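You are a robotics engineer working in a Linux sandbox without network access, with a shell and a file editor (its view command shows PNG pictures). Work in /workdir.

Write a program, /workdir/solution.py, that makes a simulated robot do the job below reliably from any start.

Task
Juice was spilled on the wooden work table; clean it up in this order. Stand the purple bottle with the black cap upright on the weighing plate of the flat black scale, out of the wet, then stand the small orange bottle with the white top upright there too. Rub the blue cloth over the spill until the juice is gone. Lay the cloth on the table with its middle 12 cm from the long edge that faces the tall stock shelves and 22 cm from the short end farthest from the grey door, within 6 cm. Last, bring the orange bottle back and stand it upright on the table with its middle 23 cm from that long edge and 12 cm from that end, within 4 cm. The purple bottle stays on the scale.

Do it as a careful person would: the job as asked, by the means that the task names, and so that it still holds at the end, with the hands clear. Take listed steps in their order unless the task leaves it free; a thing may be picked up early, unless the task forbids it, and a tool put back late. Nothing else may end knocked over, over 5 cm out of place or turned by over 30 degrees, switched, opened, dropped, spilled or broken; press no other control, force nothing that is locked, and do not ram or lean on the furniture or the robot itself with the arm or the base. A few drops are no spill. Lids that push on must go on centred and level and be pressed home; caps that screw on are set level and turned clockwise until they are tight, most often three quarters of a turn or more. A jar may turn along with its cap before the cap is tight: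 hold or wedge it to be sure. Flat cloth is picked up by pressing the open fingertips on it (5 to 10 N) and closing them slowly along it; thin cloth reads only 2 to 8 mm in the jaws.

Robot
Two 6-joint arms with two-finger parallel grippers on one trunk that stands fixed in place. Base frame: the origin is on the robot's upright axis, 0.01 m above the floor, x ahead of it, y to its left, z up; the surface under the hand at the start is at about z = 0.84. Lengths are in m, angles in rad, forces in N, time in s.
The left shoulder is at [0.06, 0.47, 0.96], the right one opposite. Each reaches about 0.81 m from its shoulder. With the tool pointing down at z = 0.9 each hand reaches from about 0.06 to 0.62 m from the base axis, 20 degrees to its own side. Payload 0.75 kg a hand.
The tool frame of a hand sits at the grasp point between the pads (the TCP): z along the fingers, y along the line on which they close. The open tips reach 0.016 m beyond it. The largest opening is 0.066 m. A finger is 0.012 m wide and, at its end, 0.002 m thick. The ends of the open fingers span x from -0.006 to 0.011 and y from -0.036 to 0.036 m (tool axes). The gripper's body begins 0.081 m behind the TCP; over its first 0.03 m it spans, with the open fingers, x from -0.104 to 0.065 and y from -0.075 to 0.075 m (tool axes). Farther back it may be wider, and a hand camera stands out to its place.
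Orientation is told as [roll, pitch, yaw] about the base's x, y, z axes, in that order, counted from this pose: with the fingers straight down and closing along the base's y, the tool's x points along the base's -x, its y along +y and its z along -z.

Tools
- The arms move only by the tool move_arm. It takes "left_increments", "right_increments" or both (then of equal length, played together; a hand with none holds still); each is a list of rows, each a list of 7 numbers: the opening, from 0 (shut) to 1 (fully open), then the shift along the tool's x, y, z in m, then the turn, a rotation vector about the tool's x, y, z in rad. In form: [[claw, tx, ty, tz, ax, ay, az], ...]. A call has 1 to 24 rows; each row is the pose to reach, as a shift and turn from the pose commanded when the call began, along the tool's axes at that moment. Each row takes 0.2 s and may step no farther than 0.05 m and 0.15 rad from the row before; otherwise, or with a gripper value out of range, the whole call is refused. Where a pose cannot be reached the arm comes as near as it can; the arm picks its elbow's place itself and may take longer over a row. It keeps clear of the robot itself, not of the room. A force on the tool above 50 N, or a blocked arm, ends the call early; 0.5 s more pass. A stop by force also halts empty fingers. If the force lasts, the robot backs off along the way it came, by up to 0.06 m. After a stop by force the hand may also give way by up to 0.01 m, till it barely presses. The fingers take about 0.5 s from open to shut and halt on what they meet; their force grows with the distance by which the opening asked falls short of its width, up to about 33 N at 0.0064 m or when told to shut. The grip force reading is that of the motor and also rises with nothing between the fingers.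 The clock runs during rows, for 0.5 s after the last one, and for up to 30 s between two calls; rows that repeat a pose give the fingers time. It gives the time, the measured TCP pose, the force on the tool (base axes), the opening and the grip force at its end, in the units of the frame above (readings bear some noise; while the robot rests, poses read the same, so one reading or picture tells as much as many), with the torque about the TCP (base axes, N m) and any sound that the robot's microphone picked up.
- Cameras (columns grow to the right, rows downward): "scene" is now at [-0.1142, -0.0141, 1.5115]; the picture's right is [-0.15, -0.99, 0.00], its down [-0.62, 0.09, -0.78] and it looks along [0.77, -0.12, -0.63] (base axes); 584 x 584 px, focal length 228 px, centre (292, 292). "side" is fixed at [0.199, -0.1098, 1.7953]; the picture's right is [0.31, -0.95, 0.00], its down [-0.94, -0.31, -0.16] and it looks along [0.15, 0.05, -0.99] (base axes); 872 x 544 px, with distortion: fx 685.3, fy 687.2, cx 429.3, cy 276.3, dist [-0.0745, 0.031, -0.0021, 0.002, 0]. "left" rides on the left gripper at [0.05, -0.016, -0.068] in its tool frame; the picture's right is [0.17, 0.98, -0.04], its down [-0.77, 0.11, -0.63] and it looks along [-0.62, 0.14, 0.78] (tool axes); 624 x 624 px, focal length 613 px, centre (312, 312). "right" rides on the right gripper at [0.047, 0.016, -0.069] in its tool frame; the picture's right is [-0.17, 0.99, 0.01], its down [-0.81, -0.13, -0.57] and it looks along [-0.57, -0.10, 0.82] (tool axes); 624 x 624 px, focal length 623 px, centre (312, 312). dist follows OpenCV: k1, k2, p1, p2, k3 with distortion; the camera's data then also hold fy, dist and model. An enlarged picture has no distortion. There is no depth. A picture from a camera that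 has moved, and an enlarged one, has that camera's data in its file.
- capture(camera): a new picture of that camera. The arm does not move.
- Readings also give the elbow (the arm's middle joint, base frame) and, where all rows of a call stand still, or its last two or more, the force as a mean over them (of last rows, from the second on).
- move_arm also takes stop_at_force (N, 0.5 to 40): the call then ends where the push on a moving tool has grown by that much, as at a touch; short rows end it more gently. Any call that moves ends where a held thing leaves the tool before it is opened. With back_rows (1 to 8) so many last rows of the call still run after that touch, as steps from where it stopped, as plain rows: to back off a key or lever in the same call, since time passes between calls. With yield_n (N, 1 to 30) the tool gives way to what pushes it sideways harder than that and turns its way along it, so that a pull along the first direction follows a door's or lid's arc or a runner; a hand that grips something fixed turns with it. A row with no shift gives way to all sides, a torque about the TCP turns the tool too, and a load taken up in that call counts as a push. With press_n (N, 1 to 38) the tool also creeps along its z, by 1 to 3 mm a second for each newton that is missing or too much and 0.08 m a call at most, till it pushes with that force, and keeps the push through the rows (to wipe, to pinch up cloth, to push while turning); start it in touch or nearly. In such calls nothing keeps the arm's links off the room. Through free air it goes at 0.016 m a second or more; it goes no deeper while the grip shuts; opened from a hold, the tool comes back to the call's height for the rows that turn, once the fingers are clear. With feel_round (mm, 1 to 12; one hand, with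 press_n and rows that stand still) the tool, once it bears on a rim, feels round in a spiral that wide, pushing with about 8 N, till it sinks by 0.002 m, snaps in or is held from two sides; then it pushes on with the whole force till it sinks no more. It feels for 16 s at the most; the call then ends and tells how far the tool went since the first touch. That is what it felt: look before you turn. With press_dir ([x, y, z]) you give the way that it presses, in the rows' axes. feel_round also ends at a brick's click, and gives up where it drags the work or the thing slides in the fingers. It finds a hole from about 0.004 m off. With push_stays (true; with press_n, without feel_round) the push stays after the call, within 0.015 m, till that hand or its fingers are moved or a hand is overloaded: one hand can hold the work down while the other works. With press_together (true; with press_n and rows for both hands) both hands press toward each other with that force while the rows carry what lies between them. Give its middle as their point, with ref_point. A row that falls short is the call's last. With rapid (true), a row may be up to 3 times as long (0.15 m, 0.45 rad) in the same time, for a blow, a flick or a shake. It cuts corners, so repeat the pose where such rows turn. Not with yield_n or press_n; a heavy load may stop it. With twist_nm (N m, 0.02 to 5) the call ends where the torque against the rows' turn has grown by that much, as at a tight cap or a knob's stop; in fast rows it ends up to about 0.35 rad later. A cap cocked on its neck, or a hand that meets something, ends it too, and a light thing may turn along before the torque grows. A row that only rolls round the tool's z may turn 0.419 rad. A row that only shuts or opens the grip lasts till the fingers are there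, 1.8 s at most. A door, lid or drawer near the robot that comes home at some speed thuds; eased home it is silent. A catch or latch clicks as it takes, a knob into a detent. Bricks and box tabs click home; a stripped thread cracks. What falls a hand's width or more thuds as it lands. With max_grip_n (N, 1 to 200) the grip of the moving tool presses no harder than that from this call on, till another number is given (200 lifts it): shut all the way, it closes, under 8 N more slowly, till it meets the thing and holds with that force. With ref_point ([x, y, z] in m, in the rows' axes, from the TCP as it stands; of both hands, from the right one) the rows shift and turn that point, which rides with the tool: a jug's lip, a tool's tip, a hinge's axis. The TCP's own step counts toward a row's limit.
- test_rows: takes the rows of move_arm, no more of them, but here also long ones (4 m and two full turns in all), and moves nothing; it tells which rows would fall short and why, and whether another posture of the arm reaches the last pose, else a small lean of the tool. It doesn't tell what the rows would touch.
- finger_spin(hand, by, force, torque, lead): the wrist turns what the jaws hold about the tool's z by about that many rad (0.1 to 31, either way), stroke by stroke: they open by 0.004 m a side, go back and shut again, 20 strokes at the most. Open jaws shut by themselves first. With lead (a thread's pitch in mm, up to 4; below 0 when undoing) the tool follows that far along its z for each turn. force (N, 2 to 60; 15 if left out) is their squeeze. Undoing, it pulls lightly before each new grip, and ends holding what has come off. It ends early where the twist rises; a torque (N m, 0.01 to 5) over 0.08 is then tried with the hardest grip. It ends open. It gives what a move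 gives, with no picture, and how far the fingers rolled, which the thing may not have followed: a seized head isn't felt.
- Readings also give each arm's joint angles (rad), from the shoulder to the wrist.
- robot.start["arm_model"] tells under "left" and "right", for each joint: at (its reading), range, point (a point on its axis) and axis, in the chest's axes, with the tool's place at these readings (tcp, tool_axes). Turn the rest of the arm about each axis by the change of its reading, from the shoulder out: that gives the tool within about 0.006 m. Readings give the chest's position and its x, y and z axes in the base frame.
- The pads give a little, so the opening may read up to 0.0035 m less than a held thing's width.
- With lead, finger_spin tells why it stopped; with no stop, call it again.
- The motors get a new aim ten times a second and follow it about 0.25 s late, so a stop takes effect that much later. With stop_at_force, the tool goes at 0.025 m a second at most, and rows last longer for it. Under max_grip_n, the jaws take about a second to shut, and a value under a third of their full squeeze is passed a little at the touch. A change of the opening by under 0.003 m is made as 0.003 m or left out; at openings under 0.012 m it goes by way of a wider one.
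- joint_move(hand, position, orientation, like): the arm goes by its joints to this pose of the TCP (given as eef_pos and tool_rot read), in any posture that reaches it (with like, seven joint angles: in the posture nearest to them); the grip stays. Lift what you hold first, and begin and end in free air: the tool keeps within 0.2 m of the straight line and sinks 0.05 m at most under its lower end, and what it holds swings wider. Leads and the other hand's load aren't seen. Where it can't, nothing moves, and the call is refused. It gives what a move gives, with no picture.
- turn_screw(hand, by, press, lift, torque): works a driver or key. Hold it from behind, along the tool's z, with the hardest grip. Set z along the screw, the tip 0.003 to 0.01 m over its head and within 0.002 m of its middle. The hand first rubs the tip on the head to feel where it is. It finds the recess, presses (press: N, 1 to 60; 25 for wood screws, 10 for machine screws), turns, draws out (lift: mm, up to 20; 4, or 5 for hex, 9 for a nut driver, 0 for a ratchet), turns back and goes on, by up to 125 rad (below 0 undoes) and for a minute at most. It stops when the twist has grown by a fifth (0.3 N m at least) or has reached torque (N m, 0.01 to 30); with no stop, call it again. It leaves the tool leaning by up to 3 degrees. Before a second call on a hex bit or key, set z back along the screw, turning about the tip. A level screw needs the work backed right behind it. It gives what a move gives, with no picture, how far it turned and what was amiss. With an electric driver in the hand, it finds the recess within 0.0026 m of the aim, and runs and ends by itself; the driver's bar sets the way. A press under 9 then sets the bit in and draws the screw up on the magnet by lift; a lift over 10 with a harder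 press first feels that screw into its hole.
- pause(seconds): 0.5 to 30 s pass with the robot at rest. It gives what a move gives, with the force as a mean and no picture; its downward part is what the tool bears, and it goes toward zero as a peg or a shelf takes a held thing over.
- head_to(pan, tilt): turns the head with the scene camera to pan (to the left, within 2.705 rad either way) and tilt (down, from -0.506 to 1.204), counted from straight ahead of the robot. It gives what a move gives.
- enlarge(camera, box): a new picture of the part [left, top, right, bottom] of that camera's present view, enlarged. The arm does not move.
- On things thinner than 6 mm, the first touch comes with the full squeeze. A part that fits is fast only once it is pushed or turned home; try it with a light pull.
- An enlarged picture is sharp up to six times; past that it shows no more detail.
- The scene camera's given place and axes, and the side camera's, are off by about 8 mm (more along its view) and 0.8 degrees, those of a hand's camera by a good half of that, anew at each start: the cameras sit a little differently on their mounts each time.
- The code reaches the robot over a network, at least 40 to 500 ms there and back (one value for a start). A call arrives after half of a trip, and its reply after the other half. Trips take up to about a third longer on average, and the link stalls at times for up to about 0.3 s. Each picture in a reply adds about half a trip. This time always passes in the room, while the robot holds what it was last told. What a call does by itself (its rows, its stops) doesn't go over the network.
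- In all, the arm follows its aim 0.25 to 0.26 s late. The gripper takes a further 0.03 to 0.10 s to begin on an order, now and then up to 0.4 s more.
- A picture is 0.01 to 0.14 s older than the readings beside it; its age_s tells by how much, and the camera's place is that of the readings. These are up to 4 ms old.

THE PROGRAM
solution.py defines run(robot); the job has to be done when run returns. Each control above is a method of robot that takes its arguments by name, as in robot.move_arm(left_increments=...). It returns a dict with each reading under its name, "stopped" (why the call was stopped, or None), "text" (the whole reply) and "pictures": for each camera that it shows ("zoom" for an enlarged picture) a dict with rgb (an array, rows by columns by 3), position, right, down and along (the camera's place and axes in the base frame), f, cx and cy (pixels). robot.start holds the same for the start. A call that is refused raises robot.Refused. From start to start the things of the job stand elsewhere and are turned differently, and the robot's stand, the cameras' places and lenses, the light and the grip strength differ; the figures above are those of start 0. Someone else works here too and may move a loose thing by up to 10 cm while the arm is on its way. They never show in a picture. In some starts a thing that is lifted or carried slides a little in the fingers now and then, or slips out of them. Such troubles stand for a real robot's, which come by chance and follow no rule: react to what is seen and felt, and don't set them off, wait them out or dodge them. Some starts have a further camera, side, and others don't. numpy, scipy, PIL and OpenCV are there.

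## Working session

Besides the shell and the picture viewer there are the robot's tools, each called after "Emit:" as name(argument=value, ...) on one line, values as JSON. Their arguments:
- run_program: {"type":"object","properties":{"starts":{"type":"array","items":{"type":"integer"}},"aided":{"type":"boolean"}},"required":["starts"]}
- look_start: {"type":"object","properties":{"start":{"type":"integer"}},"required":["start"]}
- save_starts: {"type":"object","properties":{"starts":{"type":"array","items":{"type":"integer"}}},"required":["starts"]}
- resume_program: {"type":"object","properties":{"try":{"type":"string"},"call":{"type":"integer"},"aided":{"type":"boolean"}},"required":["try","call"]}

Start 0 reads:
t: 0.0
left_eef_pos: [0.3067, 0.1783, 1.0646]
left_tool_rot: [0.012, 0.007, 0.0]
left_contact_force: [-0.2, -0.5, 0.3]
left_ft_torque: [-0.01, 0.01, 0.0]
left_width: 0.066
left_finger_force: 0.0
left_joint angles: [0.869, 0.086, 0.0, 1.45, -0.002, 1.62, 0.869]
left_elbow: [0.115, 0.405, 1.254]
right_eef_pos: [0.3215, -0.1494, 1.0644]
right_tool_rot: [-0.01, 0.007, 0.0]
right_contact_force: [-0.1, 0.7, 0.2]
right_ft_torque: [-0.02, 0.01, 0.0]
right_width: 0.066
right_finger_force: 0.0
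right_joint angles: [0.887, 0.197, 0.0, 1.302, 0.0, 1.656, 0.885]
right_elbow: [0.134, -0.379, 1.243]
chest position: [0.0, 0.0001, 0.9599]
chest axes: [[1.0, 0.0, 0.0], [0.0, 1.0, 0.0], [0.0, 0.0, 1.0]]
head pan, tilt: [-0.15, 0.677]
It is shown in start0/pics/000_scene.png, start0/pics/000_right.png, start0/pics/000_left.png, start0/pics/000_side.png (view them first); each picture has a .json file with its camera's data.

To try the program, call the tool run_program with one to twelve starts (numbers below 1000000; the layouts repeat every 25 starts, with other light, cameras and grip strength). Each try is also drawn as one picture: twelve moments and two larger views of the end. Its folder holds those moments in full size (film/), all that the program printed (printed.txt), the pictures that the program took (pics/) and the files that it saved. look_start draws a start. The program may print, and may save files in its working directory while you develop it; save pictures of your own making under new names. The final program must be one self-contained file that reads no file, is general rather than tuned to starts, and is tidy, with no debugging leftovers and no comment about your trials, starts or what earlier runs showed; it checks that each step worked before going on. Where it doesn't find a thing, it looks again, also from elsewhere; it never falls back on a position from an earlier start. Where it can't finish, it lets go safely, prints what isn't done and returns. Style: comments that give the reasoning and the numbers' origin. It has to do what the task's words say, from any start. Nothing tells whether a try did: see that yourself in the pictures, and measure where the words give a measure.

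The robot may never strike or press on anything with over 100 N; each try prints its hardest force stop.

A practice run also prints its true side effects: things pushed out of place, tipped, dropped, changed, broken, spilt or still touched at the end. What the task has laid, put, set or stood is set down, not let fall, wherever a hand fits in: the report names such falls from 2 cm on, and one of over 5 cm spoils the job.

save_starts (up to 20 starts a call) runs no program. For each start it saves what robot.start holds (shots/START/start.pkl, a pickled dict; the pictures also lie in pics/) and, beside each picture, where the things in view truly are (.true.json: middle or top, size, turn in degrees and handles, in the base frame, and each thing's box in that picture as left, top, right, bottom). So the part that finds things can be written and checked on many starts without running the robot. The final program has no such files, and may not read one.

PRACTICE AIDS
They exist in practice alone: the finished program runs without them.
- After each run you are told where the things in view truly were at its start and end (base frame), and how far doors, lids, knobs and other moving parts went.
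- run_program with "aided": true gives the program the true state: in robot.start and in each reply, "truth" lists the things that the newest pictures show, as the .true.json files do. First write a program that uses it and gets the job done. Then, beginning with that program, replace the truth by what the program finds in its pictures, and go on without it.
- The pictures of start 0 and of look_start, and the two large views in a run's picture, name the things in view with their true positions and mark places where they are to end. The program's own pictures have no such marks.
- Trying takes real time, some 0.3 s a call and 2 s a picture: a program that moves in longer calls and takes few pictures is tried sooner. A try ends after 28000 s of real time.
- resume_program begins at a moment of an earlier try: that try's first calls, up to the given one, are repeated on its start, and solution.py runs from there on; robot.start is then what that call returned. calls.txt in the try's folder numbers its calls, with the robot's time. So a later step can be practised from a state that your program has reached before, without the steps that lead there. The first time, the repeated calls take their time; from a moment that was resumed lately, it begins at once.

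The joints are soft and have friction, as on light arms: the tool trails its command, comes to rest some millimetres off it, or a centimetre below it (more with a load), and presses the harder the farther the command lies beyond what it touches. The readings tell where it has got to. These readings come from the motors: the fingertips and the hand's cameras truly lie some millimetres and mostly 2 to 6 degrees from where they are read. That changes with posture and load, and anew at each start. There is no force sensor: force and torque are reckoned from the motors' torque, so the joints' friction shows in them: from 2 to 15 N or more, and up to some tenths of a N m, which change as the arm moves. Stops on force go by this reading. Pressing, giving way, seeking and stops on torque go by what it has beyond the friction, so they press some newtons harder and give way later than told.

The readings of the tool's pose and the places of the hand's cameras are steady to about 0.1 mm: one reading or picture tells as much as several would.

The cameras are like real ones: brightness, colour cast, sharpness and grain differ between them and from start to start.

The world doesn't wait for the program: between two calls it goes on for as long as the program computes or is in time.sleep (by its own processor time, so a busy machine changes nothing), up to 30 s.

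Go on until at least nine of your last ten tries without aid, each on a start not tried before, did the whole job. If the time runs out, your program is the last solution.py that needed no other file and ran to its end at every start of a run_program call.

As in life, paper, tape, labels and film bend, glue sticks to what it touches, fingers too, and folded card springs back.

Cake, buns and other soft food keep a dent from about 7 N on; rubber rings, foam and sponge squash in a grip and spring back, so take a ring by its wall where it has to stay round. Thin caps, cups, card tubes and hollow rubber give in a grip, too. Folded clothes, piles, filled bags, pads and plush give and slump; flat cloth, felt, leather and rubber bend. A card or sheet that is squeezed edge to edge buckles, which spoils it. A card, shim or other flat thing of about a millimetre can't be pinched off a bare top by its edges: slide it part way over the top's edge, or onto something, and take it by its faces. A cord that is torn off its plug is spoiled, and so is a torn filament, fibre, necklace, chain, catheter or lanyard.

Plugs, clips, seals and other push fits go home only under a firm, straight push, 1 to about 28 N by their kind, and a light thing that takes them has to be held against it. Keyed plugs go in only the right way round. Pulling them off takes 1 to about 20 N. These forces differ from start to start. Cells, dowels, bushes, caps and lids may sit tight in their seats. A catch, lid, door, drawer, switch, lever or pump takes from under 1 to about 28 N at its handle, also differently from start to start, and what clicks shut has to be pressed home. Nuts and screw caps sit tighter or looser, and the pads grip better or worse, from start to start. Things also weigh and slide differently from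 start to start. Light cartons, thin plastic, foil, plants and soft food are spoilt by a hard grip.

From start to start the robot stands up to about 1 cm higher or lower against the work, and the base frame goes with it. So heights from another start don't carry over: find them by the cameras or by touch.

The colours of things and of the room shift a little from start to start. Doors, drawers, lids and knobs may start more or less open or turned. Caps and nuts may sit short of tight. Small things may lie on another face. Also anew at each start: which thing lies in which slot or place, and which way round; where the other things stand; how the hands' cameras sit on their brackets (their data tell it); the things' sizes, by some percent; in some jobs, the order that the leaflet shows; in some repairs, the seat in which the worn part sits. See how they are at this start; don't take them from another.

```bash
cd /workdir; ls -laR . | head -50; for f in start0/pics/*.json; do echo $f; cat $f; echo; done; nproc; free -g; python3 -V
```

```text
.:
total 16
drwxr-xr-x  4 agent agent 4096 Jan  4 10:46 .
drwxr-xr-x 22 root  root  4096 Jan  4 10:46 ..
drwxr-xr-x  2 agent agent 4096 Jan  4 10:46 pics
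drwxr-xr-x  3 agent agent 4096 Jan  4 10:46 start0

./pics:
total 8
drwxr-xr-x 2 agent agent 4096 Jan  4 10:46 .
drwxr-xr-x 4 agent agent 4096 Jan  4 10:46 ..

./start0:
total 12
drwxr-xr-x 3 agent agent 4096 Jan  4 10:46 .
drwxr-xr-x 4 agent agent 4096 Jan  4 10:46 ..
drwxr-xr-x 2 agent agent 4096 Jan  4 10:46 pics

./start0/pics:
total 2060
drwxr-xr-x 2 agent agent   4096 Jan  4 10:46 .
drwxr-xr-x 3 agent agent   4096 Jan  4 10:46 ..
-rw-r--r-- 1 agent agent    195 Jan  1  1970 000_left.json
-rw-r--r-- 1 agent agent 451072 Jan  1  1970 000_left.png
-rw-r--r-- 1 agent agent    200 Jan  1  1970 000_right.json
-rw-r--r-- 1 agent agent 398512 Jan  1  1970 000_right.png
-rw-r--r-- 1 agent agent    197 Jan  1  1970 000_scene.json
-rw-r--r-- 1 agent agent 591708 Jan  1  1970 000_scene.png
-rw-r--r-- 1 agent agent    273 Jan  1  1970 000_side.json
-rw-r--r-- 1 agent agent 632288 Jan  1  1970 000_side.png
start0/pics/000_left.json
{"position": [0.2563, 0.16, 1.1327], "right": [-0.174, 0.9834, 0.0525], "down": [0.7735, 0.1035, 0.6253], "along": [0.6094, 0.1494, -0.7786], "f": 612.9, "cx": 312.0, "cy": 312.0, "age_s": 0.091}
start0/pics/000_right.json
{"position": [0.2752, -0.1328, 1.134], "right": [0.1685, 0.9855, -0.0197], "down": [0.8116, -0.1274, 0.5701], "along": [0.5594, -0.1121, -0.8213], "f": 622.6, "cx": 312.0, "cy": 312.0, "age_s": 0.118}
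start0/pics/000_scene.json
{"position": [-0.1142, -0.0141, 1.5115], "right": [-0.1501, -0.9887, 0.0], "down": [-0.62, 0.0941, -0.7789], "along": [0.7701, -0.1169, -0.6271], "f": 227.9, "cx": 292.0, "cy": 292.0, "age_s": 0.1}
start0/pics/000_side.json
{"position": [0.199, -0.1098, 1.7953], "right": [0.3133, -0.9497, 0.0], "down": [-0.938, -0.3094, -0.1563], "along": [0.1484, 0.049, -0.9877], "f": 685.3, "cx": 429.3, "cy": 276.3, "fy": 687.2, "dist": [-0.0745, 0.031, -0.0021, 0.002, 0], "model": "radial", "age_s": 0.114}
2
               total        used        free      shared  buff/cache   available
Mem:               3           0           3           0           0           3
Swap:              0           0           0
Python 3.13.15
```

View /workdir/start0/pics/000_scene.png

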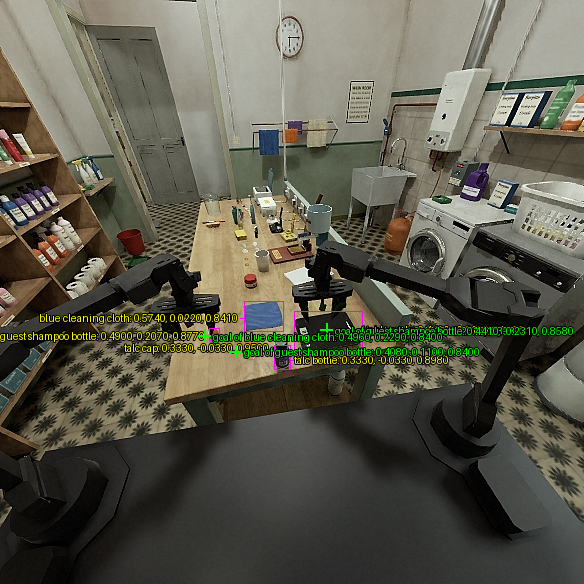

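View /workdir/start0/pics/000_side.png

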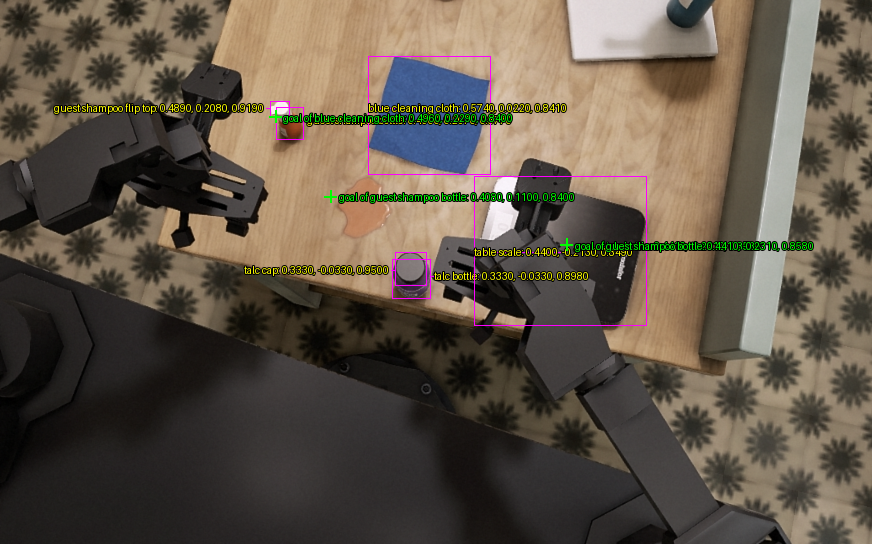

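View /workdir/start0/pics/000_left.png

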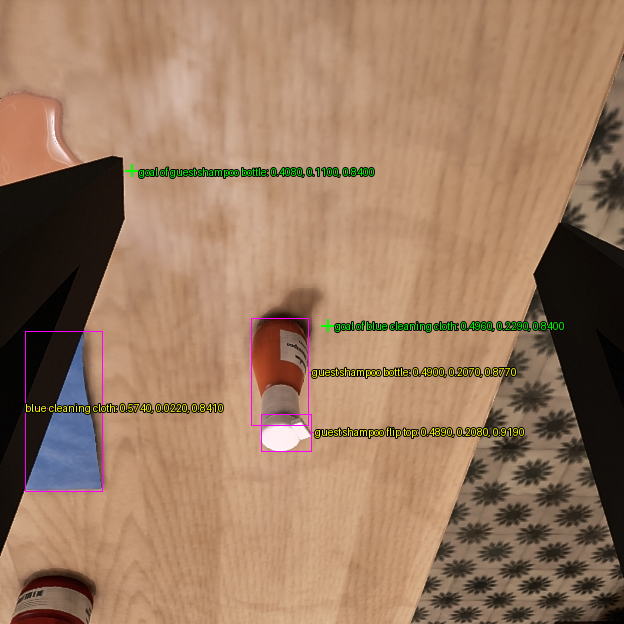

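View /workdir/start0/pics/000_right.png

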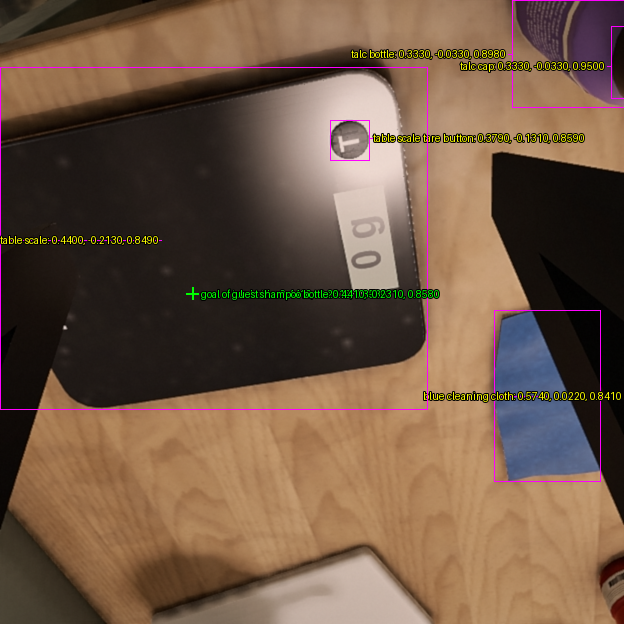

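Emit:
save_starts(starts=[0,1,2,3,4,5,6,7,8,9,10,11,12,13,14])

```text
shots/0: start.pkl, pics/000_scene.true.json, pics/000_right.true.json, pics/000_left.true.json, pics/000_side.true.json
shots/1: start.pkl, pics/000_scene.true.json, pics/000_right.true.json, pics/000_left.true.json, pics/000_side.true.json
shots/2: start.pkl, pics/000_scene.true.json, pics/000_right.true.json, pics/000_left.true.json, pics/000_side.true.json
shots/3: start.pkl, pics/000_scene.true.json, pics/000_right.true.json, pics/000_left.true.json, pics/000_side.true.json
shots/4: start.pkl, pics/000_scene.true.json, pics/000_right.true.json, pics/000_left.true.json, pics/000_side.true.json
shots/5: start.pkl, pics/000_scene.true.json, pics/000_right.true.json, pics/000_left.true.json, pics/000_side.true.json
shots/6: start.pkl, pics/000_scene.true.json, pics/000_right.true.json, pics/000_left.true.json, pics/000_side.true.json
shots/7: start.pkl, pics/000_scene.true.json, pics/000_right.true.json, pics/000_left.true.json, pics/000_side.true.json
shots/8: start.pkl, pics/000_scene.true.json, pics/000_right.true.json, pics/000_left.true.json, pics/000_side.true.json
shots/9: start.pkl, pics/000_scene.true.json, pics/000_right.true.json, pics/000_left.true.json, pics/000_side.true.json
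shots/10: start.pkl, pics/000_scene.true.json, pics/000_right.true.json, pics/000_left.true.json, pics/000_side.true.json
shots/11: start.pkl, pics/000_scene.true.json, pics/000_right.true.json, pics/000_left.true.json, pics/000_side.true.json
shots/12: start.pkl, pics/000_scene.true.json, pics/000_right.true.json, pics/000_left.true.json, pics/000_side.true.json
shots/13: start.pkl, pics/000_scene.true.json, pics/000_right.true.json, pics/000_left.true.json, pics/000_side.true.json
shots/14: start.pkl, pics/000_scene.true.json, pics/000_right.true.json, pics/000_left.true.json, pics/000_side.true.json
```

```bash
cd /workdir; ls shots/0 shots/0/pics; for c in scene side left right; do echo $c; cat shots/0/pics/000_$c.true.json; echo; done; python3 -c "
import pickle
d=pickle.load(open('shots/0/start.pkl','rb'))
for k,v in d.items():
    if k=='pictures':
        for c,p in v.items():
            print(c,{a:(b if a!='rgb' else b.shape) for a,b in p.items()})
    else: print(k,':',v)
"; python3 -c "import cv2,scipy,numpy;print(cv2.__version__,scipy.__version__,numpy.__version__)"; pip list 2>/dev/null
```

```text
shots/0:
pics
start.pkl

shots/0/pics:
000_left.json
000_left.png
000_left.true.json
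000_right.json
000_right.png
000_right.true.json
000_scene.json
000_scene.png
000_scene.true.json
000_side.json
000_side.png
000_side.true.json
scene
{"time_s": 0.0, "things": [{"name": "talc bottle", "centre": [0.333, -0.033, 0.898], "size": [0.048, 0.046, 0.116], "yaw": 146.0, "tilt": 0, "foot_top_z": [0.84, 0.956], "box": [274, 345, 290, 369]}, {"name": "table scale pan", "top": [0.441, -0.231, 0.858], "size": [0.146, 0.14], "yaw": -176.0}, {"name": "guest shampoo bottle", "centre": [0.49, 0.207, 0.877], "size": [0.033, 0.033, 0.074], "yaw": -144.0, "tilt": 0, "foot_top_z": [0.84, 0.914], "box": [209, 328, 219, 340]}, {"name": "blue cleaning cloth", "centre": [0.574, 0.022, 0.841], "corners": [[0.652, -0.044, 0.841], [0.646, 0.103, 0.841], [0.499, 0.093, 0.841], [0.505, -0.054, 0.841]], "top_z": 0.843, "own_corners": [[0.646, 0.103, 0.841], [0.499, 0.093, 0.841], [0.505, -0.054, 0.841], [0.652, -0.044, 0.841]], "lies_open": 1.0, "box": [244, 301, 283, 331]}, {"name": "work table", "top": [1.224, 0.285, 0.84], "size": [1.7, 0.22], "yaw": -174.0}, {"name": "talc cap", "centre": [0.333, -0.033, 0.95], "size": [0.038, 0.038, 0.02], "yaw": 146.0, "tilt": 0, "foot_top_z": [0.94, 0.96], "box": [275, 337, 287, 350]}, {"name": "table scale tare button", "centre": [0.379, -0.131, 0.859], "handles": [[0.379, -0.131, 0.861]], "moves": "slides", "axis": [0.0, 0.0, -1.0], "now": -0.0, "shut_open": [0.0, 0.002]}, {"name": "guest shampoo flip top", "centre": [0.489, 0.208, 0.919], "handles": [[0.482, 0.217, 0.921]], "moves": "turns", "axis": [0.81, 0.59, 0.0], "pivot": [0.496, 0.199, 0.915], "now": -0.0, "shut_open": [0.0, 150.0]}, {"name": "table scale", "centre": [0.44, -0.213, 0.849], "size": [0.17, 0.22, 0.018], "yaw": -176.0, "tilt": 0, "foot_top_z": [0.84, 0.858], "box": [294,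 311, 362, 354]}]}
side
{"time_s": 0.0, "things": [{"name": "talc bottle", "centre": [0.333, -0.033, 0.898], "size": [0.048, 0.046, 0.116], "yaw": 146.0, "tilt": 0, "foot_top_z": [0.84, 0.956], "box": [392, 259, 430, 298]}, {"name": "table scale pan", "top": [0.441, -0.231, 0.858], "size": [0.146, 0.14], "yaw": -176.0}, {"name": "guest shampoo bottle", "centre": [0.49, 0.207, 0.877], "size": [0.033, 0.033, 0.074], "yaw": -144.0, "tilt": 0, "foot_top_z": [0.84, 0.914], "box": [276, 107, 303, 139]}, {"name": "blue cleaning cloth", "centre": [0.574, 0.022, 0.841], "corners": [[0.652, -0.044, 0.841], [0.646, 0.103, 0.841], [0.499, 0.093, 0.841], [0.505, -0.054, 0.841]], "top_z": 0.843, "own_corners": [[0.646, 0.103, 0.841], [0.499, 0.093, 0.841], [0.505, -0.054, 0.841], [0.652, -0.044, 0.841]], "lies_open": 1.0, "box": [368, 56, 490, 174]}, {"name": "work table", "top": [1.224, 0.285, 0.84], "size": [1.7, 0.22], "yaw": -174.0}, {"name": "talc cap", "centre": [0.333, -0.033, 0.95], "size": [0.038, 0.038, 0.02], "yaw": 146.0, "tilt": 0, "foot_top_z": [0.94, 0.96], "box": [395, 252, 426, 285]}, {"name": "table scale tare button", "centre": [0.379, -0.131, 0.859], "handles": [[0.379, -0.131, 0.861]], "moves": "slides", "axis": [0.0, 0.0, -1.0], "now": -0.0, "shut_open": [0.0, 0.002]}, {"name": "guest shampoo flip top", "centre": [0.489, 0.208, 0.919], "handles": [[0.482, 0.217, 0.921]], "moves": "turns", "axis": [0.81, 0.59, 0.0], "pivot": [0.496, 0.199, 0.915], "now": -0.0, "shut_open": [0.0, 150.0], "box": [270, 101, 289, 117]}, {"name": "table scale", "centre": [0.44, -0.213, 0.849], "size": [0.17, 0.22, 0.018], "yaw": -176.0, "tilt": 0, "foot_top_z": [0.84, 0.858], "box": [474, 176, 646, 325]}]}
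left
{"time_s": 0.0, "things": [{"name": "talc bottle", "centre": [0.333, -0.033, 0.898], "size": [0.048, 0.046, 0.116], "yaw": 146.0, "tilt": 0, "foot_top_z": [0.84, 0.956]}, {"name": "table scale pan", "top": [0.441, -0.231, 0.858], "size": [0.146, 0.14], "yaw": -176.0}, {"name": "guest shampoo bottle", "centre": [0.49, 0.207, 0.877], "size": [0.033, 0.033, 0.074], "yaw": -144.0, "tilt": 0, "foot_top_z": [0.84, 0.914], "box": [251, 318, 308, 425]}, {"name": "blue cleaning cloth", "centre": [0.574, 0.022, 0.841], "corners": [[0.652, -0.044, 0.841], [0.646, 0.103, 0.841], [0.499, 0.093, 0.841], [0.505, -0.054, 0.841]], "top_z": 0.843, "own_corners": [[0.646, 0.103, 0.841], [0.499, 0.093, 0.841], [0.505, -0.054, 0.841], [0.652, -0.044, 0.841]], "lies_open": 1.0, "box": [25, 331, 102, 491]}, {"name": "work table", "top": [1.224, 0.285, 0.84], "size": [1.7, 0.22], "yaw": -174.0}, {"name": "talc cap", "centre": [0.333, -0.033, 0.95], "size": [0.038, 0.038, 0.02], "yaw": 146.0, "tilt": 0, "foot_top_z": [0.94, 0.96]}, {"name": "table scale tare button", "centre": [0.379, -0.131, 0.859], "handles": [[0.379, -0.131, 0.861]], "moves": "slides", "axis": [0.0, 0.0, -1.0], "now": -0.0, "shut_open": [0.0, 0.002]}, {"name": "guest shampoo flip top", "centre": [0.489, 0.208, 0.919], "handles": [[0.482, 0.217, 0.921]], "moves": "turns", "axis": [0.81, 0.59, 0.0], "pivot": [0.496, 0.199, 0.915], "now": -0.0, "shut_open": [0.0, 150.0], "box": [261, 414, 311, 451]}, {"name": "table scale", "centre": [0.44, -0.213, 0.849], "size": [0.17, 0.22, 0.018], "yaw": -176.0, "tilt": 0, "foot_top_z": [0.84, 0.858]}]}
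right
{"time_s": 0.0, "things": [{"name": "talc bottle", "centre": [0.333, -0.033, 0.898], "size": [0.048, 0.046, 0.116], "yaw": 146.0, "tilt": 0, "foot_top_z": [0.84, 0.956], "box": [512, 0, 624, 107]}, {"name": "table scale pan", "top": [0.441, -0.231, 0.858], "size": [0.146, 0.14], "yaw": -176.0}, {"name": "guest shampoo bottle", "centre": [0.49, 0.207, 0.877], "size": [0.033, 0.033, 0.074], "yaw": -144.0, "tilt": 0, "foot_top_z": [0.84, 0.914]}, {"name": "blue cleaning cloth", "centre": [0.574, 0.022, 0.841], "corners": [[0.652, -0.044, 0.841], [0.646, 0.103, 0.841], [0.499, 0.093, 0.841], [0.505, -0.054, 0.841]], "top_z": 0.843, "own_corners": [[0.646, 0.103, 0.841], [0.499, 0.093, 0.841], [0.505, -0.054, 0.841], [0.652, -0.044, 0.841]], "lies_open": 1.0, "box": [494, 310, 600, 481]}, {"name": "work table", "top": [1.224, 0.285, 0.84], "size": [1.7, 0.22], "yaw": -174.0}, {"name": "talc cap", "centre": [0.333, -0.033, 0.95], "size": [0.038, 0.038, 0.02], "yaw": 146.0, "tilt": 0, "foot_top_z": [0.94, 0.96], "box": [611, 26, 624, 98]}, {"name": "table scale tare button", "centre": [0.379, -0.131, 0.859], "handles": [[0.379, -0.131, 0.861]], "moves": "slides", "axis": [0.0, 0.0, -1.0], "now": -0.0, "shut_open": [0.0, 0.002], "box": [330, 120, 369, 160]}, {"name": "guest shampoo flip top", "centre": [0.489, 0.208, 0.919], "handles": [[0.482, 0.217, 0.921]], "moves": "turns", "axis": [0.81, 0.59, 0.0], "pivot": [0.496, 0.199, 0.915], "now": -0.0, "shut_open": [0.0, 150.0]}, {"name": "table scale", "centre": [0.44, -0.213, 0.849], "size": [0.17, 0.22, 0.018], "yaw": -176.0, "tilt": 0, "foot_top_z": [0.84, 0.858], "box": [0, 67, 427, 409]}]}
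stopped : None
text : t: 0.0
left_eef_pos: [0.3067, 0.1783, 1.0646]
left_tool_rot: [0.012, 0.007, 0.0]
left_contact_force: [-0.2, -0.5, 0.3]
left_ft_torque: [-0.01, 0.01, 0.0]
left_width: 0.066
left_finger_force: 0.0
left_joint angles: [0.869, 0.086, 0.0, 1.45, -0.002, 1.62, 0.869]
left_elbow: [0.115, 0.405, 1.254]
right_eef_pos: [0.3215, -0.1494, 1.0644]
right_tool_rot: [-0.01, 0.007, 0.0]
right_contact_force: [-0.1, 0.7, 0.2]
right_ft_torque: [-0.02, 0.01, 0.0]
right_width: 0.066
right_finger_force: 0.0
right_joint angles: [0.887, 0.197, 0.0, 1.302, 0.0, 1.656, 0.885]
right_elbow: [0.134, -0.379, 1.243]
chest position: [0.0, 0.0001, 0.9599]
chest axes: [[1.0, 0.0, 0.0], [0.0, 1.0, 0.0], [0.0, 0.0, 1.0]]
head pan, tilt: [-0.15, 0.677]
t : 0.0
left_eef_pos : [0.3067, 0.1783, 1.0646]
left_tool_rot : [0.012, 0.007, 0.0]
left_contact_force : [-0.2, -0.5, 0.3]
left_ft_torque : [-0.01, 0.01, 0.0]
left_width : 0.066
left_finger_force : 0.0
left_joint angles : [0.869, 0.086, 0.0, 1.45, -0.002, 1.62, 0.869]
left_elbow : [0.115, 0.405, 1.254]
right_eef_pos : [0.3215, -0.1494, 1.0644]
right_tool_rot : [-0.01, 0.007, 0.0]
right_contact_force : [-0.1, 0.7, 0.2]
right_ft_torque : [-0.02, 0.01, 0.0]
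right_width : 0.066
right_finger_force : 0.0
right_joint angles : [0.887, 0.197, 0.0, 1.302, 0.0, 1.656, 0.885]
right_elbow : [0.134, -0.379, 1.243]
chest position : [0.0, 0.0001, 0.9599]
chest axes : [[1.0, 0.0, 0.0], [0.0, 1.0, 0.0], [0.0, 0.0, 1.0]]
head pan, tilt : [-0.15, 0.677]
scene {'position': array([-0.1142, -0.0141,  1.5115]), 'right': array([-0.1501, -0.9887,  0.    ]), 'down': array([-0.62  ,  0.0941, -0.7789]), 'along': array([ 0.7701, -0.1169, -0.6271]), 'f': 227.9, 'cx': 292.0, 'cy': 292.0, 'age_s': 0.1, 'rgb': (584, 584, 3)}
right {'position': array([ 0.2752, -0.1328,  1.134 ]), 'right': array([ 0.1685,  0.9855, -0.0197]), 'down': array([ 0.8116, -0.1274,  0.5701]), 'along': array([ 0.5594, -0.1121, -0.8213]), 'f': 622.6, 'cx': 312.0, 'cy': 312.0, 'age_s': 0.118, 'rgb': (624, 624, 3)}
left {'position': array([0.2563, 0.16  , 1.1327]), 'right': array([-0.174 ,  0.9834,  0.0525]), 'down': array([0.7735, 0.1035, 0.6253]), 'along': array([ 0.6094,  0.1494, -0.7786]), 'f': 612.9, 'cx': 312.0, 'cy': 312.0, 'age_s': 0.091, 'rgb': (624, 624, 3)}
side {'position': array([ 0.199 , -0.1098,  1.7953]), 'right': array([ 0.3133, -0.9497,  0.    ]), 'down': array([-0.938 , -0.3094, -0.1563]), 'along': array([ 0.1484,  0.049 , -0.9877]), 'f': 685.3, 'cx': 429.3, 'cy': 276.3, 'fy': 687.2, 'dist': array([-0.0745,  0.031 , -0.0021,  0.002 ,  0.    ]), 'model': 'radial', 'age_s': 0.114, 'rgb': (544, 872, 3)}
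arm_model : {'left': {'at': [0.86935, 0.0857, 0.0, 1.44985, -0.00087, 1.62036, 0.86865], 'range': [[-3.05433, 3.05433], [-1.81514, 1.22173], [0.0, 0.0], [0.03491, 3.10669], [-3.05433, 3.05433], [-1.8326, 2.19911], [-3.05433, 3.05433]], 'point': [[0.06, 0.47, -0.0481], [0.06, 0.47, 0.0], [0.06, 0.47, 0.0], [0.1149, 0.4051, 0.2938], [0.2439, 0.2524, 0.3008], [0.3084, 0.176, 0.3044], [0.3075, 0.1772, 0.1996]], 'axis': [[0.0, 0.0, -1.0], [0.7639, 0.6454, 0.0], [0.0, 0.0, 0.0], [0.7639, 0.6454, 0.0], [-0.645, 0.7634, -0.0353], [0.7639, 0.6454, 0.0009], [0.0086, -0.0115, 0.9999]], 'slides': [False, False, False, False, False, False, False], 'tcp': [0.3067, 0.1783, 0.1047], 'tool_axes': [[-1.0, -0.0002, 0.0078], [-0.0001, 0.9999, 0.0115], [-0.0078, 0.0115, -0.9999]]}, 'right': {'at': [0.88645, 0.1967, 0.0, 1.30202, -0.00052, 1.65649, 0.88523], 'range': [[-3.05433, 3.05433], [-1.81514, 1.22173], [0.0, 0.0], [0.03491, 3.10669], [-3.05433, 3.05433], [-1.8326, 2.19911], [-3.05433, 3.05433]], 'point': [[0.06, -0.47, -0.048], [0.06, -0.47, 0.0], [0.06, -0.47, 0.0], [0.134, -0.3793, 0.2826], [0.2601, -0.2247, 0.2969], [0.3231, -0.1474, 0.3041], [0.3223, -0.1486, 0.1994]], 'axis': [[0.0, 0.0, 1.0], [-0.7749, 0.6321, 0.0], [0.0, 0.0, 0.0], [-0.7749, 0.6321, 0.0], [0.6305, 0.7729, 0.0719], [-0.7749, 0.6321, -0.0005], [-0.0083, -0.011, -0.9999]], 'slides': [False, False, False, False, False, False, False], 'tcp': [0.3215, -0.1496, 0.1044], 'tool_axes': [[-1.0, -0.0004, 0.0075], [-0.0005, 0.9999, -0.011], [-0.0075, -0.011, -0.9999]]}}
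4.12.0 1.16.1 2.3.5
```

```bash
cd /workdir; mkdir -p dev; cat > dev/summ.py <<'E'
import pickle,json,sys,glob,os
import numpy as np
for s in sorted(int(x) for x in os.listdir('shots')):
    d=pickle.load(open(f'shots/{s}/start.pkl','rb'))
    T={}
    for f in glob.glob(f'shots/{s}/pics/*.true.json'):
        for t in json.load(open(f))['things']: T[t['name']]=t
    print('---',s,list(d['pictures']), d['head pan, tilt'], d['left_eef_pos'], d['right_eef_pos'], 'f',d['pictures']['scene']['f'],d['pictures']['scene']['rgb'].shape,d['pictures']['left']['f'],d['pictures']['left']['rgb'].shape)
    for n,t in T.items():
        print('  ',n,t.get('centre',t.get('top')),t.get('size'),t.get('yaw'),t.get('foot_top_z',''),t.get('now',''), t.get('corners',''))
E
python3 dev/summ.py
python3 -c "
import cv2,numpy as np
ims=[cv2.resize(cv2.imread(f'shots/{s}/pics/000_side.png'),(654,408)) for s in range(15)]
cv2.imwrite('dev/m_side1.png',np.vstack([np.hstack(ims[i*3:i*3+3]) for i in range(3)]))
cv2.imwrite('dev/m_side2.png',np.vstack([np.hstack(ims[i*3:i*3+3]) for i in range(3,5)]))
ims=[cv2.resize(cv2.imread(f'shots/{s}/pics/000_scene.png'),(584,584)) for s in range(15)]
cv2.imwrite('dev/m_scene1.png',np.vstack([np.hstack(ims[i*3:i*3+3]) for i in range(2)]))
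"
```

```text
--- 0 ['scene', 'right', 'left', 'side'] [-0.15, 0.677] [0.3067, 0.1783, 1.0646] [0.3215, -0.1494, 1.0644] f 227.9 (584, 584, 3) 612.9 (624, 624, 3)
   talc bottle [0.333, -0.033, 0.898] [0.048, 0.046, 0.116] 146.0 [0.84, 0.956]  
   table scale pan [0.441, -0.231, 0.858] [0.146, 0.14] -176.0   
   guest shampoo bottle [0.49, 0.207, 0.877] [0.033, 0.033, 0.074] -144.0 [0.84, 0.914]  
   blue cleaning cloth [0.574, 0.022, 0.841] None None   [[0.652, -0.044, 0.841], [0.646, 0.103, 0.841], [0.499, 0.093, 0.841], [0.505, -0.054, 0.841]]
   work table [1.224, 0.285, 0.84] [1.7, 0.22] -174.0   
   talc cap [0.333, -0.033, 0.95] [0.038, 0.038, 0.02] 146.0 [0.94, 0.96]  
   table scale tare button [0.379, -0.131, 0.859] None None  -0.0 
   guest shampoo flip top [0.489, 0.208, 0.919] None None  -0.0 
   table scale [0.44, -0.213, 0.849] [0.17, 0.22, 0.018] -176.0 [0.84, 0.858]  
--- 1 ['scene', 'right', 'left', 'side'] [0.024, 0.852] [0.3266, 0.1386, 1.0579] [0.3052, -0.1799, 1.1196] f 270.6 (584, 584, 3) 636.3 (624, 624, 3)
   talc bottle [0.366, -0.054, 0.903] [0.048, 0.046, 0.116] -100.0 [0.845, 0.961]  
   table scale pan [0.426, -0.276, 0.863] [0.146, 0.14] 172.0   
   guest shampoo bottle [0.408, 0.224, 0.882] [0.033, 0.033, 0.074] 63.0 [0.845, 0.919]  
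   blue cleaning cloth [0.594, -0.065, 0.846] None None   [[0.658, -0.144, 0.846], [0.679, 0.001, 0.846], [0.532, 0.019, 0.846], [0.512, -0.127, 0.846]]
   work table [1.281, 0.073, 0.845] [1.7, 0.22] 175.0   
   guest shampoo flip top [0.409, 0.223, 0.924] None None  -0.0 
   talc cap [0.366, -0.054, 0.955] [0.038, 0.038, 0.02] -100.0 [0.945, 0.965]  
   table scale tare button [0.386, -0.166, 0.864] None None  -0.0 
   table scale [0.428, -0.258, 0.854] [0.17, 0.22, 0.018] 172.0 [0.845, 0.863]  
--- 2 ['scene', 'right', 'left', 'side'] [-0.113, 0.887] [0.2713, 0.1042, 1.0858] [0.3558, -0.2194, 1.0638] f 262.6 (584, 584, 3) 555.1 (624, 624, 3)
   talc bottle [0.436, -0.09, 0.907] [0.048, 0.046, 0.116] 90.0 [0.849, 0.965]  
   table scale pan [0.459, -0.276, 0.867] [0.146, 0.14] 175.0   
   guest shampoo bottle [0.5, 0.088, 0.886] [0.033, 0.033, 0.074] 79.0 [0.849, 0.923]  
   blue cleaning cloth [0.594, -0.035, 0.85] None None   [[0.665, -0.109, 0.85], [0.673, 0.038, 0.85], [0.526, 0.042, 0.85], [0.518, -0.105, 0.85]]
   work table [1.267, 0.164, 0.849] [1.7, 0.22] -180.0   
   talc cap [0.436, -0.09, 0.959] [0.038, 0.038, 0.02] 90.0 [0.949, 0.969]  
   table scale tare button [0.412, -0.167, 0.868] None None  -0.0 
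   table scale [0.46, -0.258, 0.858] [0.17, 0.22, 0.018] 175.0 [0.849, 0.867]  
   guest shampoo flip top [0.501, 0.088, 0.928] None None  -0.0 
--- 3 ['scene', 'right', 'left', 'side'] [-0.021, 0.768] [0.2943, 0.1975, 1.1145] [0.2767, -0.0893, 1.0691] f 288.9 (584, 584, 3) 615.6 (624, 624, 3)
   talc bottle [0.306, 0.005, 0.914] [0.048, 0.046, 0.116] -107.0 [0.856, 0.972]  
   table scale pan [0.404, -0.22, 0.874] [0.146, 0.14] 178.0   
   guest shampoo bottle [0.36, 0.28, 0.893] [0.033, 0.033, 0.074] 155.0 [0.856, 0.93]  
   blue cleaning cloth [0.546, 0.03, 0.857] None None   [[0.619, -0.042, 0.857], [0.623, 0.105, 0.857], [0.476, 0.106, 0.857], [0.471, -0.041, 0.857]]
   work table [1.214, 0.244, 0.856] [1.7, 0.22] -179.0   
   talc cap [0.306, 0.005, 0.966] [0.038, 0.038, 0.02] -107.0 [0.956, 0.976]  
   table scale tare button [0.353, -0.114, 0.875] None None  -0.0 
   guest shampoo flip top [0.36, 0.282, 0.935] None None  -0.0 
   table scale [0.404, -0.202, 0.865] [0.17, 0.22, 0.018] 178.0 [0.856, 0.874]  
--- 4 ['scene', 'right', 'left', 'side'] [0.026, 0.892] [0.3109, 0.17, 1.0599] [0.2768, -0.0869, 1.0593] f 240.3 (584, 584, 3) 583.1 (624, 624, 3)
   talc bottle [0.281, 0.047, 0.905] [0.048, 0.046, 0.116] -82.0 [0.847, 0.963]  
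   table scale pan [0.389, -0.267, 0.865] [0.146, 0.14] -179.0   
   guest shampoo bottle [0.337, 0.287, 0.884] [0.033, 0.033, 0.074] 142.0 [0.847, 0.92]  
   blue cleaning cloth [0.54, -0.028, 0.848] None None   [[0.613, -0.099, 0.848], [0.616, 0.048, 0.848], [0.469, 0.048, 0.848], [0.465, -0.099, 0.848]]
   work table [1.207, 0.188, 0.847] [1.7, 0.22] -178.0   
   talc cap [0.281, 0.047, 0.957] [0.038, 0.038, 0.02] -82.0 [0.947, 0.967]  
   guest shampoo flip top [0.337, 0.288, 0.925] None None  -0.0 
   table scale tare button [0.332, -0.164, 0.866] None None  -0.0 
   table scale [0.388, -0.249, 0.856] [0.17, 0.22, 0.018] -179.0 [0.847, 0.865]  
   plasters drawer [0.577, 0.165, 0.721] None None  0.0 
--- 5 ['scene', 'right', 'left', 'side'] [-0.101, 0.991] [0.2881, 0.0381, 1.0608] [0.3741, -0.3312, 1.0633] f 222.5 (584, 584, 3) 646.7 (624, 624, 3)
   talc bottle [0.394, -0.168, 0.906] [0.048, 0.046, 0.116] 96.0 [0.848, 0.964]  
   table scale pan [0.433, -0.34, 0.866] [0.146, 0.14] 178.0   
   guest shampoo bottle [0.508, 0.054, 0.885] [0.033, 0.033, 0.074] 92.0 [0.848, 0.922]  
   blue cleaning cloth [0.583, -0.109, 0.849] None None   [[0.65, -0.186, 0.849], [0.665, -0.04, 0.849], [0.518, -0.029, 0.849], [0.503, -0.176, 0.849]]
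   work table [1.263, 0.059, 0.848] [1.7, 0.22] 177.0   
   talc cap [0.394, -0.168, 0.958] [0.038, 0.038, 0.02] 96.0 [0.948, 0.968]  
   table scale [0.434, -0.322, 0.857] [0.17, 0.22, 0.018] 178.0 [0.848, 0.866]  
   table scale tare button [0.382, -0.235, 0.867] None None  -0.0 
   guest shampoo flip top [0.51, 0.054, 0.927] None None  -0.0 
--- 6 ['scene', 'right', 'left', 'side'] [-0.229, 0.995] [0.2773, 0.0866, 1.1085] [0.3091, -0.173, 1.106] f 231.4 (584, 584, 3) 601.5 (624, 624, 3)
   talc bottle [0.453, -0.085, 0.908] [0.048, 0.046, 0.116] -44.0 [0.85, 0.966]  
   table scale pan [0.426, -0.268, 0.868] [0.146, 0.14] -178.0   
   guest shampoo bottle [0.519, 0.127, 0.887] [0.033, 0.033, 0.074] -108.0 [0.85, 0.924]  
   blue cleaning cloth [0.582, -0.054, 0.851] None None   [[0.65, -0.131, 0.851], [0.664, 0.015, 0.851], [0.518, 0.026, 0.851], [0.503, -0.12, 0.851]]
   work table [1.263, 0.112, 0.85] [1.7, 0.22] 177.0   
   talc cap [0.453, -0.085, 0.96] [0.038, 0.038, 0.02] -44.0 [0.95, 0.97]  
   table scale tare button [0.367, -0.166, 0.869] None None  -0.0 
   table scale [0.426, -0.25, 0.859] [0.17, 0.22, 0.018] -178.0 [0.85, 0.868]  
   guest shampoo flip top [0.518, 0.127, 0.929] None None  -0.0 
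--- 7 ['scene', 'right', 'left', 'side'] [-0.19, 0.695] [0.2687, 0.1103, 1.1068] [0.313, -0.166, 1.0928] f 228.5 (584, 584, 3) 581.9 (624, 624, 3)
   talc bottle [0.433, -0.058, 0.903] [0.048, 0.046, 0.116] 110.0 [0.845, 0.961]  
   table scale pan [0.392, -0.273, 0.863] [0.146, 0.14] -176.0   
   guest shampoo bottle [0.301, 0.191, 0.882] [0.033, 0.033, 0.074] 171.0 [0.845, 0.919]  
   blue cleaning cloth [0.544, -0.024, 0.846] None None   [[0.615, -0.097, 0.846], [0.622, 0.05, 0.846], [0.475, 0.053, 0.846], [0.468, -0.094, 0.846]]
   work table [1.215, 0.179, 0.845] [1.7, 0.22] -180.0   
   guest shampoo flip top [0.302, 0.192, 0.924] None None  -0.0 
   talc cap [0.433, -0.058, 0.955] [0.038, 0.038, 0.02] 110.0 [0.945, 0.965]  
   table scale tare button [0.33, -0.172, 0.864] None None  -0.0 
   table scale [0.391, -0.255, 0.854] [0.17, 0.22, 0.018] -176.0 [0.845, 0.863]  
   water softener tap [0.748, -0.193, 1.08] None None  0.0 
--- 8 ['scene', 'right', 'left', 'side'] [-0.082, 0.801] [0.2742, 0.0954, 1.0586] [0.2722, -0.0996, 1.058] f 279.2 (584, 584, 3) 663.7 (624, 624, 3)
   talc bottle [0.298, 0.043, 0.903] [0.048, 0.046, 0.116] 2.0 [0.845, 0.961]  
   table scale pan [0.38, -0.247, 0.863] [0.146, 0.14] 180.0   
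   guest shampoo bottle [0.385, 0.248, 0.881] [0.033, 0.033, 0.074] 65.0 [0.845, 0.918]  
   blue cleaning cloth [0.541, -0.024, 0.845] None None   [[0.61, -0.1, 0.845], [0.621, 0.047, 0.845], [0.474, 0.055, 0.845], [0.462, -0.092, 0.845]]
   work table [1.218, 0.156, 0.845] [1.7, 0.22] 178.0   
   talc cap [0.298, 0.043, 0.955] [0.038, 0.038, 0.02] 2.0 [0.945, 0.965]  
   table scale tare button [0.325, -0.143, 0.864] None None  -0.0 
   guest shampoo flip top [0.386, 0.248, 0.923] None None  -0.0 
   table scale [0.38, -0.229, 0.854] [0.17, 0.22, 0.018] 180.0 [0.845, 0.863]  
--- 9 ['scene', 'right', 'left', 'side'] [-0.079, 0.925] [0.2814, 0.0729, 1.1051] [0.2608, -0.1269, 1.0943] f 292.0 (584, 584, 3) 548.3 (624, 624, 3)
   talc bottle [0.443, -0.096, 0.913] [0.048, 0.046, 0.116] -120.0 [0.855, 0.971]  
   table scale pan [0.43, -0.288, 0.873] [0.146, 0.14] 171.0   
   guest shampoo bottle [0.569, 0.11, 0.892] [0.033, 0.033, 0.074] 51.0 [0.855, 0.929]  
   blue cleaning cloth [0.612, -0.081, 0.856] None None   [[0.675, -0.162, 0.856], [0.698, -0.016, 0.856], [0.552, 0.003, 0.856], [0.528, -0.142, 0.856]]
   work table [1.302, 0.044, 0.855] [1.7, 0.22] 174.0   
   talc cap [0.443, -0.096, 0.965] [0.038, 0.038, 0.02] -120.0 [0.955, 0.975]  
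   table scale tare button [0.392, -0.176, 0.874] None None  -0.0 
   table scale [0.433, -0.27, 0.864] [0.17, 0.22, 0.018] 171.0 [0.855, 0.873]  
   guest shampoo flip top [0.569, 0.109, 0.934] None None  -0.0 
--- 10 ['scene', 'right', 'left', 'side'] [-0.037, 0.887] [0.2783, 0.0827, 1.0709] [0.2698, -0.1069, 1.1153] f 283.5 (584, 584, 3) 538.2 (624, 624, 3)
   talc bottle [0.43, -0.112, 0.915] [0.048, 0.046, 0.116] 107.0 [0.857, 0.973]  
   table scale pan [0.436, -0.295, 0.875] [0.146, 0.14] -172.0   
   guest shampoo bottle [0.367, 0.247, 0.894] [0.033, 0.033, 0.074] 110.0 [0.857, 0.931]  
   blue cleaning cloth [0.563, -0.043, 0.858] None None   [[0.637, -0.113, 0.858], [0.639, 0.034, 0.858], [0.491, 0.032, 0.858], [0.49, -0.115, 0.858]]
   work table [1.227, 0.184, 0.857] [1.7, 0.22] -178.0   
   talc cap [0.43, -0.112, 0.967] [0.038, 0.038, 0.02] 107.0 [0.957, 0.977]  
   guest shampoo flip top [0.368, 0.248, 0.936] None None  -0.0 
   table scale tare button [0.367, -0.2, 0.876] None None  -0.0 
   table scale [0.433, -0.278, 0.866] [0.17, 0.22, 0.018] -172.0 [0.857, 0.875]  
--- 11 ['scene', 'right', 'left', 'side'] [-0.087, 0.784] [0.3227, 0.1475, 1.0592] [0.2677, -0.1135, 1.0834] f 274.7 (584, 584, 3) 639.5 (624, 624, 3)
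   talc bottle [0.284, 0.021, 0.904] [0.048, 0.046, 0.116] 17.0 [0.846, 0.962]  
   table scale pan [0.403, -0.228, 0.864] [0.146, 0.14] -175.0   
   guest shampoo bottle [0.338, 0.225, 0.883] [0.033, 0.033, 0.074] -22.0 [0.846, 0.92]  
   blue cleaning cloth [0.536, 0.003, 0.847] None None   [[0.612, -0.066, 0.847], [0.609, 0.081, 0.847], [0.462, 0.075, 0.847], [0.464, -0.072, 0.847]]
   work table [1.193, 0.248, 0.846] [1.7, 0.22] -176.0   
   guest shampoo flip top [0.337, 0.224, 0.924] None None  -0.0 
   talc cap [0.284, 0.021, 0.956] [0.038, 0.038, 0.02] 17.0 [0.946, 0.966]  
   table scale tare button [0.34, -0.129, 0.865] None None  -0.0 
   table scale [0.402, -0.21, 0.855] [0.17, 0.22, 0.018] -175.0 [0.846, 0.864]  
--- 12 ['scene', 'right', 'left', 'side'] [-0.169, 0.731] [0.2668, 0.1149, 1.0717] [0.3178, -0.7273, 1.0601] f 253.0 (584, 584, 3) 564.4 (624, 624, 3)
   talc bottle [0.417, -0.082, 0.917] [0.048, 0.046, 0.116] -57.0 [0.859, 0.975]  
   table scale pan [0.388, -0.256, 0.877] [0.146, 0.14] -178.0   
   guest shampoo bottle [0.424, 0.185, 0.896] [0.033, 0.033, 0.074] -161.0 [0.859, 0.932]  
   blue cleaning cloth [0.555, -0.03, 0.86] None None   [[0.622, -0.107, 0.86], [0.638, 0.039, 0.86], [0.491, 0.051, 0.86], [0.475, -0.095, 0.86]]
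   work table [1.237, 0.134, 0.859] [1.7, 0.22] 177.0   
   guest shampoo flip top [0.424, 0.186, 0.937] None None  -0.0 
   talc cap [0.417, -0.082, 0.969] [0.038, 0.038, 0.02] -57.0 [0.959, 0.979]  
   table scale tare button [0.329, -0.154, 0.878] None None  -0.0 
   table scale [0.387, -0.238, 0.868] [0.17, 0.22, 0.018] -178.0 [0.859, 0.877]  
--- 13 ['scene', 'right', 'left', 'side'] [-0.012, 0.731] [0.2825, 0.0646, 1.0605] [0.3081, -0.739, 1.1015] f 286.1 (584, 584, 3) 669.1 (624, 624, 3)
   talc bottle [0.455, -0.104, 0.906] [0.048, 0.046, 0.116] -161.0 [0.848, 0.964]  
   table scale pan [0.414, -0.281, 0.866] [0.146, 0.14] 176.0   
   guest shampoo bottle [0.435, 0.216, 0.885] [0.033, 0.033, 0.074] -127.0 [0.848, 0.921]  
   blue cleaning cloth [0.574, -0.065, 0.849] None None   [[0.637, -0.145, 0.849], [0.66, 0.0, 0.849], [0.514, 0.02, 0.849], [0.491, -0.126, 0.849]]
   work table [1.264, 0.062, 0.848] [1.7, 0.22] 174.0   
   guest shampoo flip top [0.434, 0.216, 0.926] None None  -0.0 
   talc cap [0.455, -0.104, 0.958] [0.038, 0.038, 0.02] -161.0 [0.948, 0.968]  
   table scale tare button [0.366, -0.174, 0.867] None None  -0.0 
   table scale [0.415, -0.264, 0.857] [0.17, 0.22, 0.018] 176.0 [0.848, 0.866]  
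--- 14 ['scene', 'right', 'left', 'side'] [0.082, 0.681] [0.3207, 0.1509, 1.0596] [0.2691, -0.1083, 1.1078] f 218.8 (584, 584, 3) 562.3 (624, 624, 3)
   talc bottle [0.328, -0.087, 0.903] [0.048, 0.046, 0.116] 98.0 [0.845, 0.961]  
   table scale pan [0.399, -0.271, 0.863] [0.146, 0.14] -176.0   
   guest shampoo bottle [0.322, 0.27, 0.882] [0.033, 0.033, 0.074] 87.0 [0.845, 0.919]  
   blue cleaning cloth [0.545, -0.044, 0.846] None None   [[0.617, -0.116, 0.846], [0.622, 0.031, 0.846], [0.475, 0.032, 0.846], [0.47, -0.115, 0.846]]
   work table [1.213, 0.168, 0.846] [1.7, 0.22] -179.0   
   talc cap [0.328, -0.087, 0.955] [0.038, 0.038, 0.02] 98.0 [0.945, 0.965]  
   guest shampoo flip top [0.323, 0.27, 0.924] None None  -0.0 
   table scale tare button [0.337, -0.171, 0.865] None None  -0.0 
   table scale [0.398, -0.253, 0.854] [0.17, 0.22, 0.018] -176.0 [0.845, 0.863]  
```

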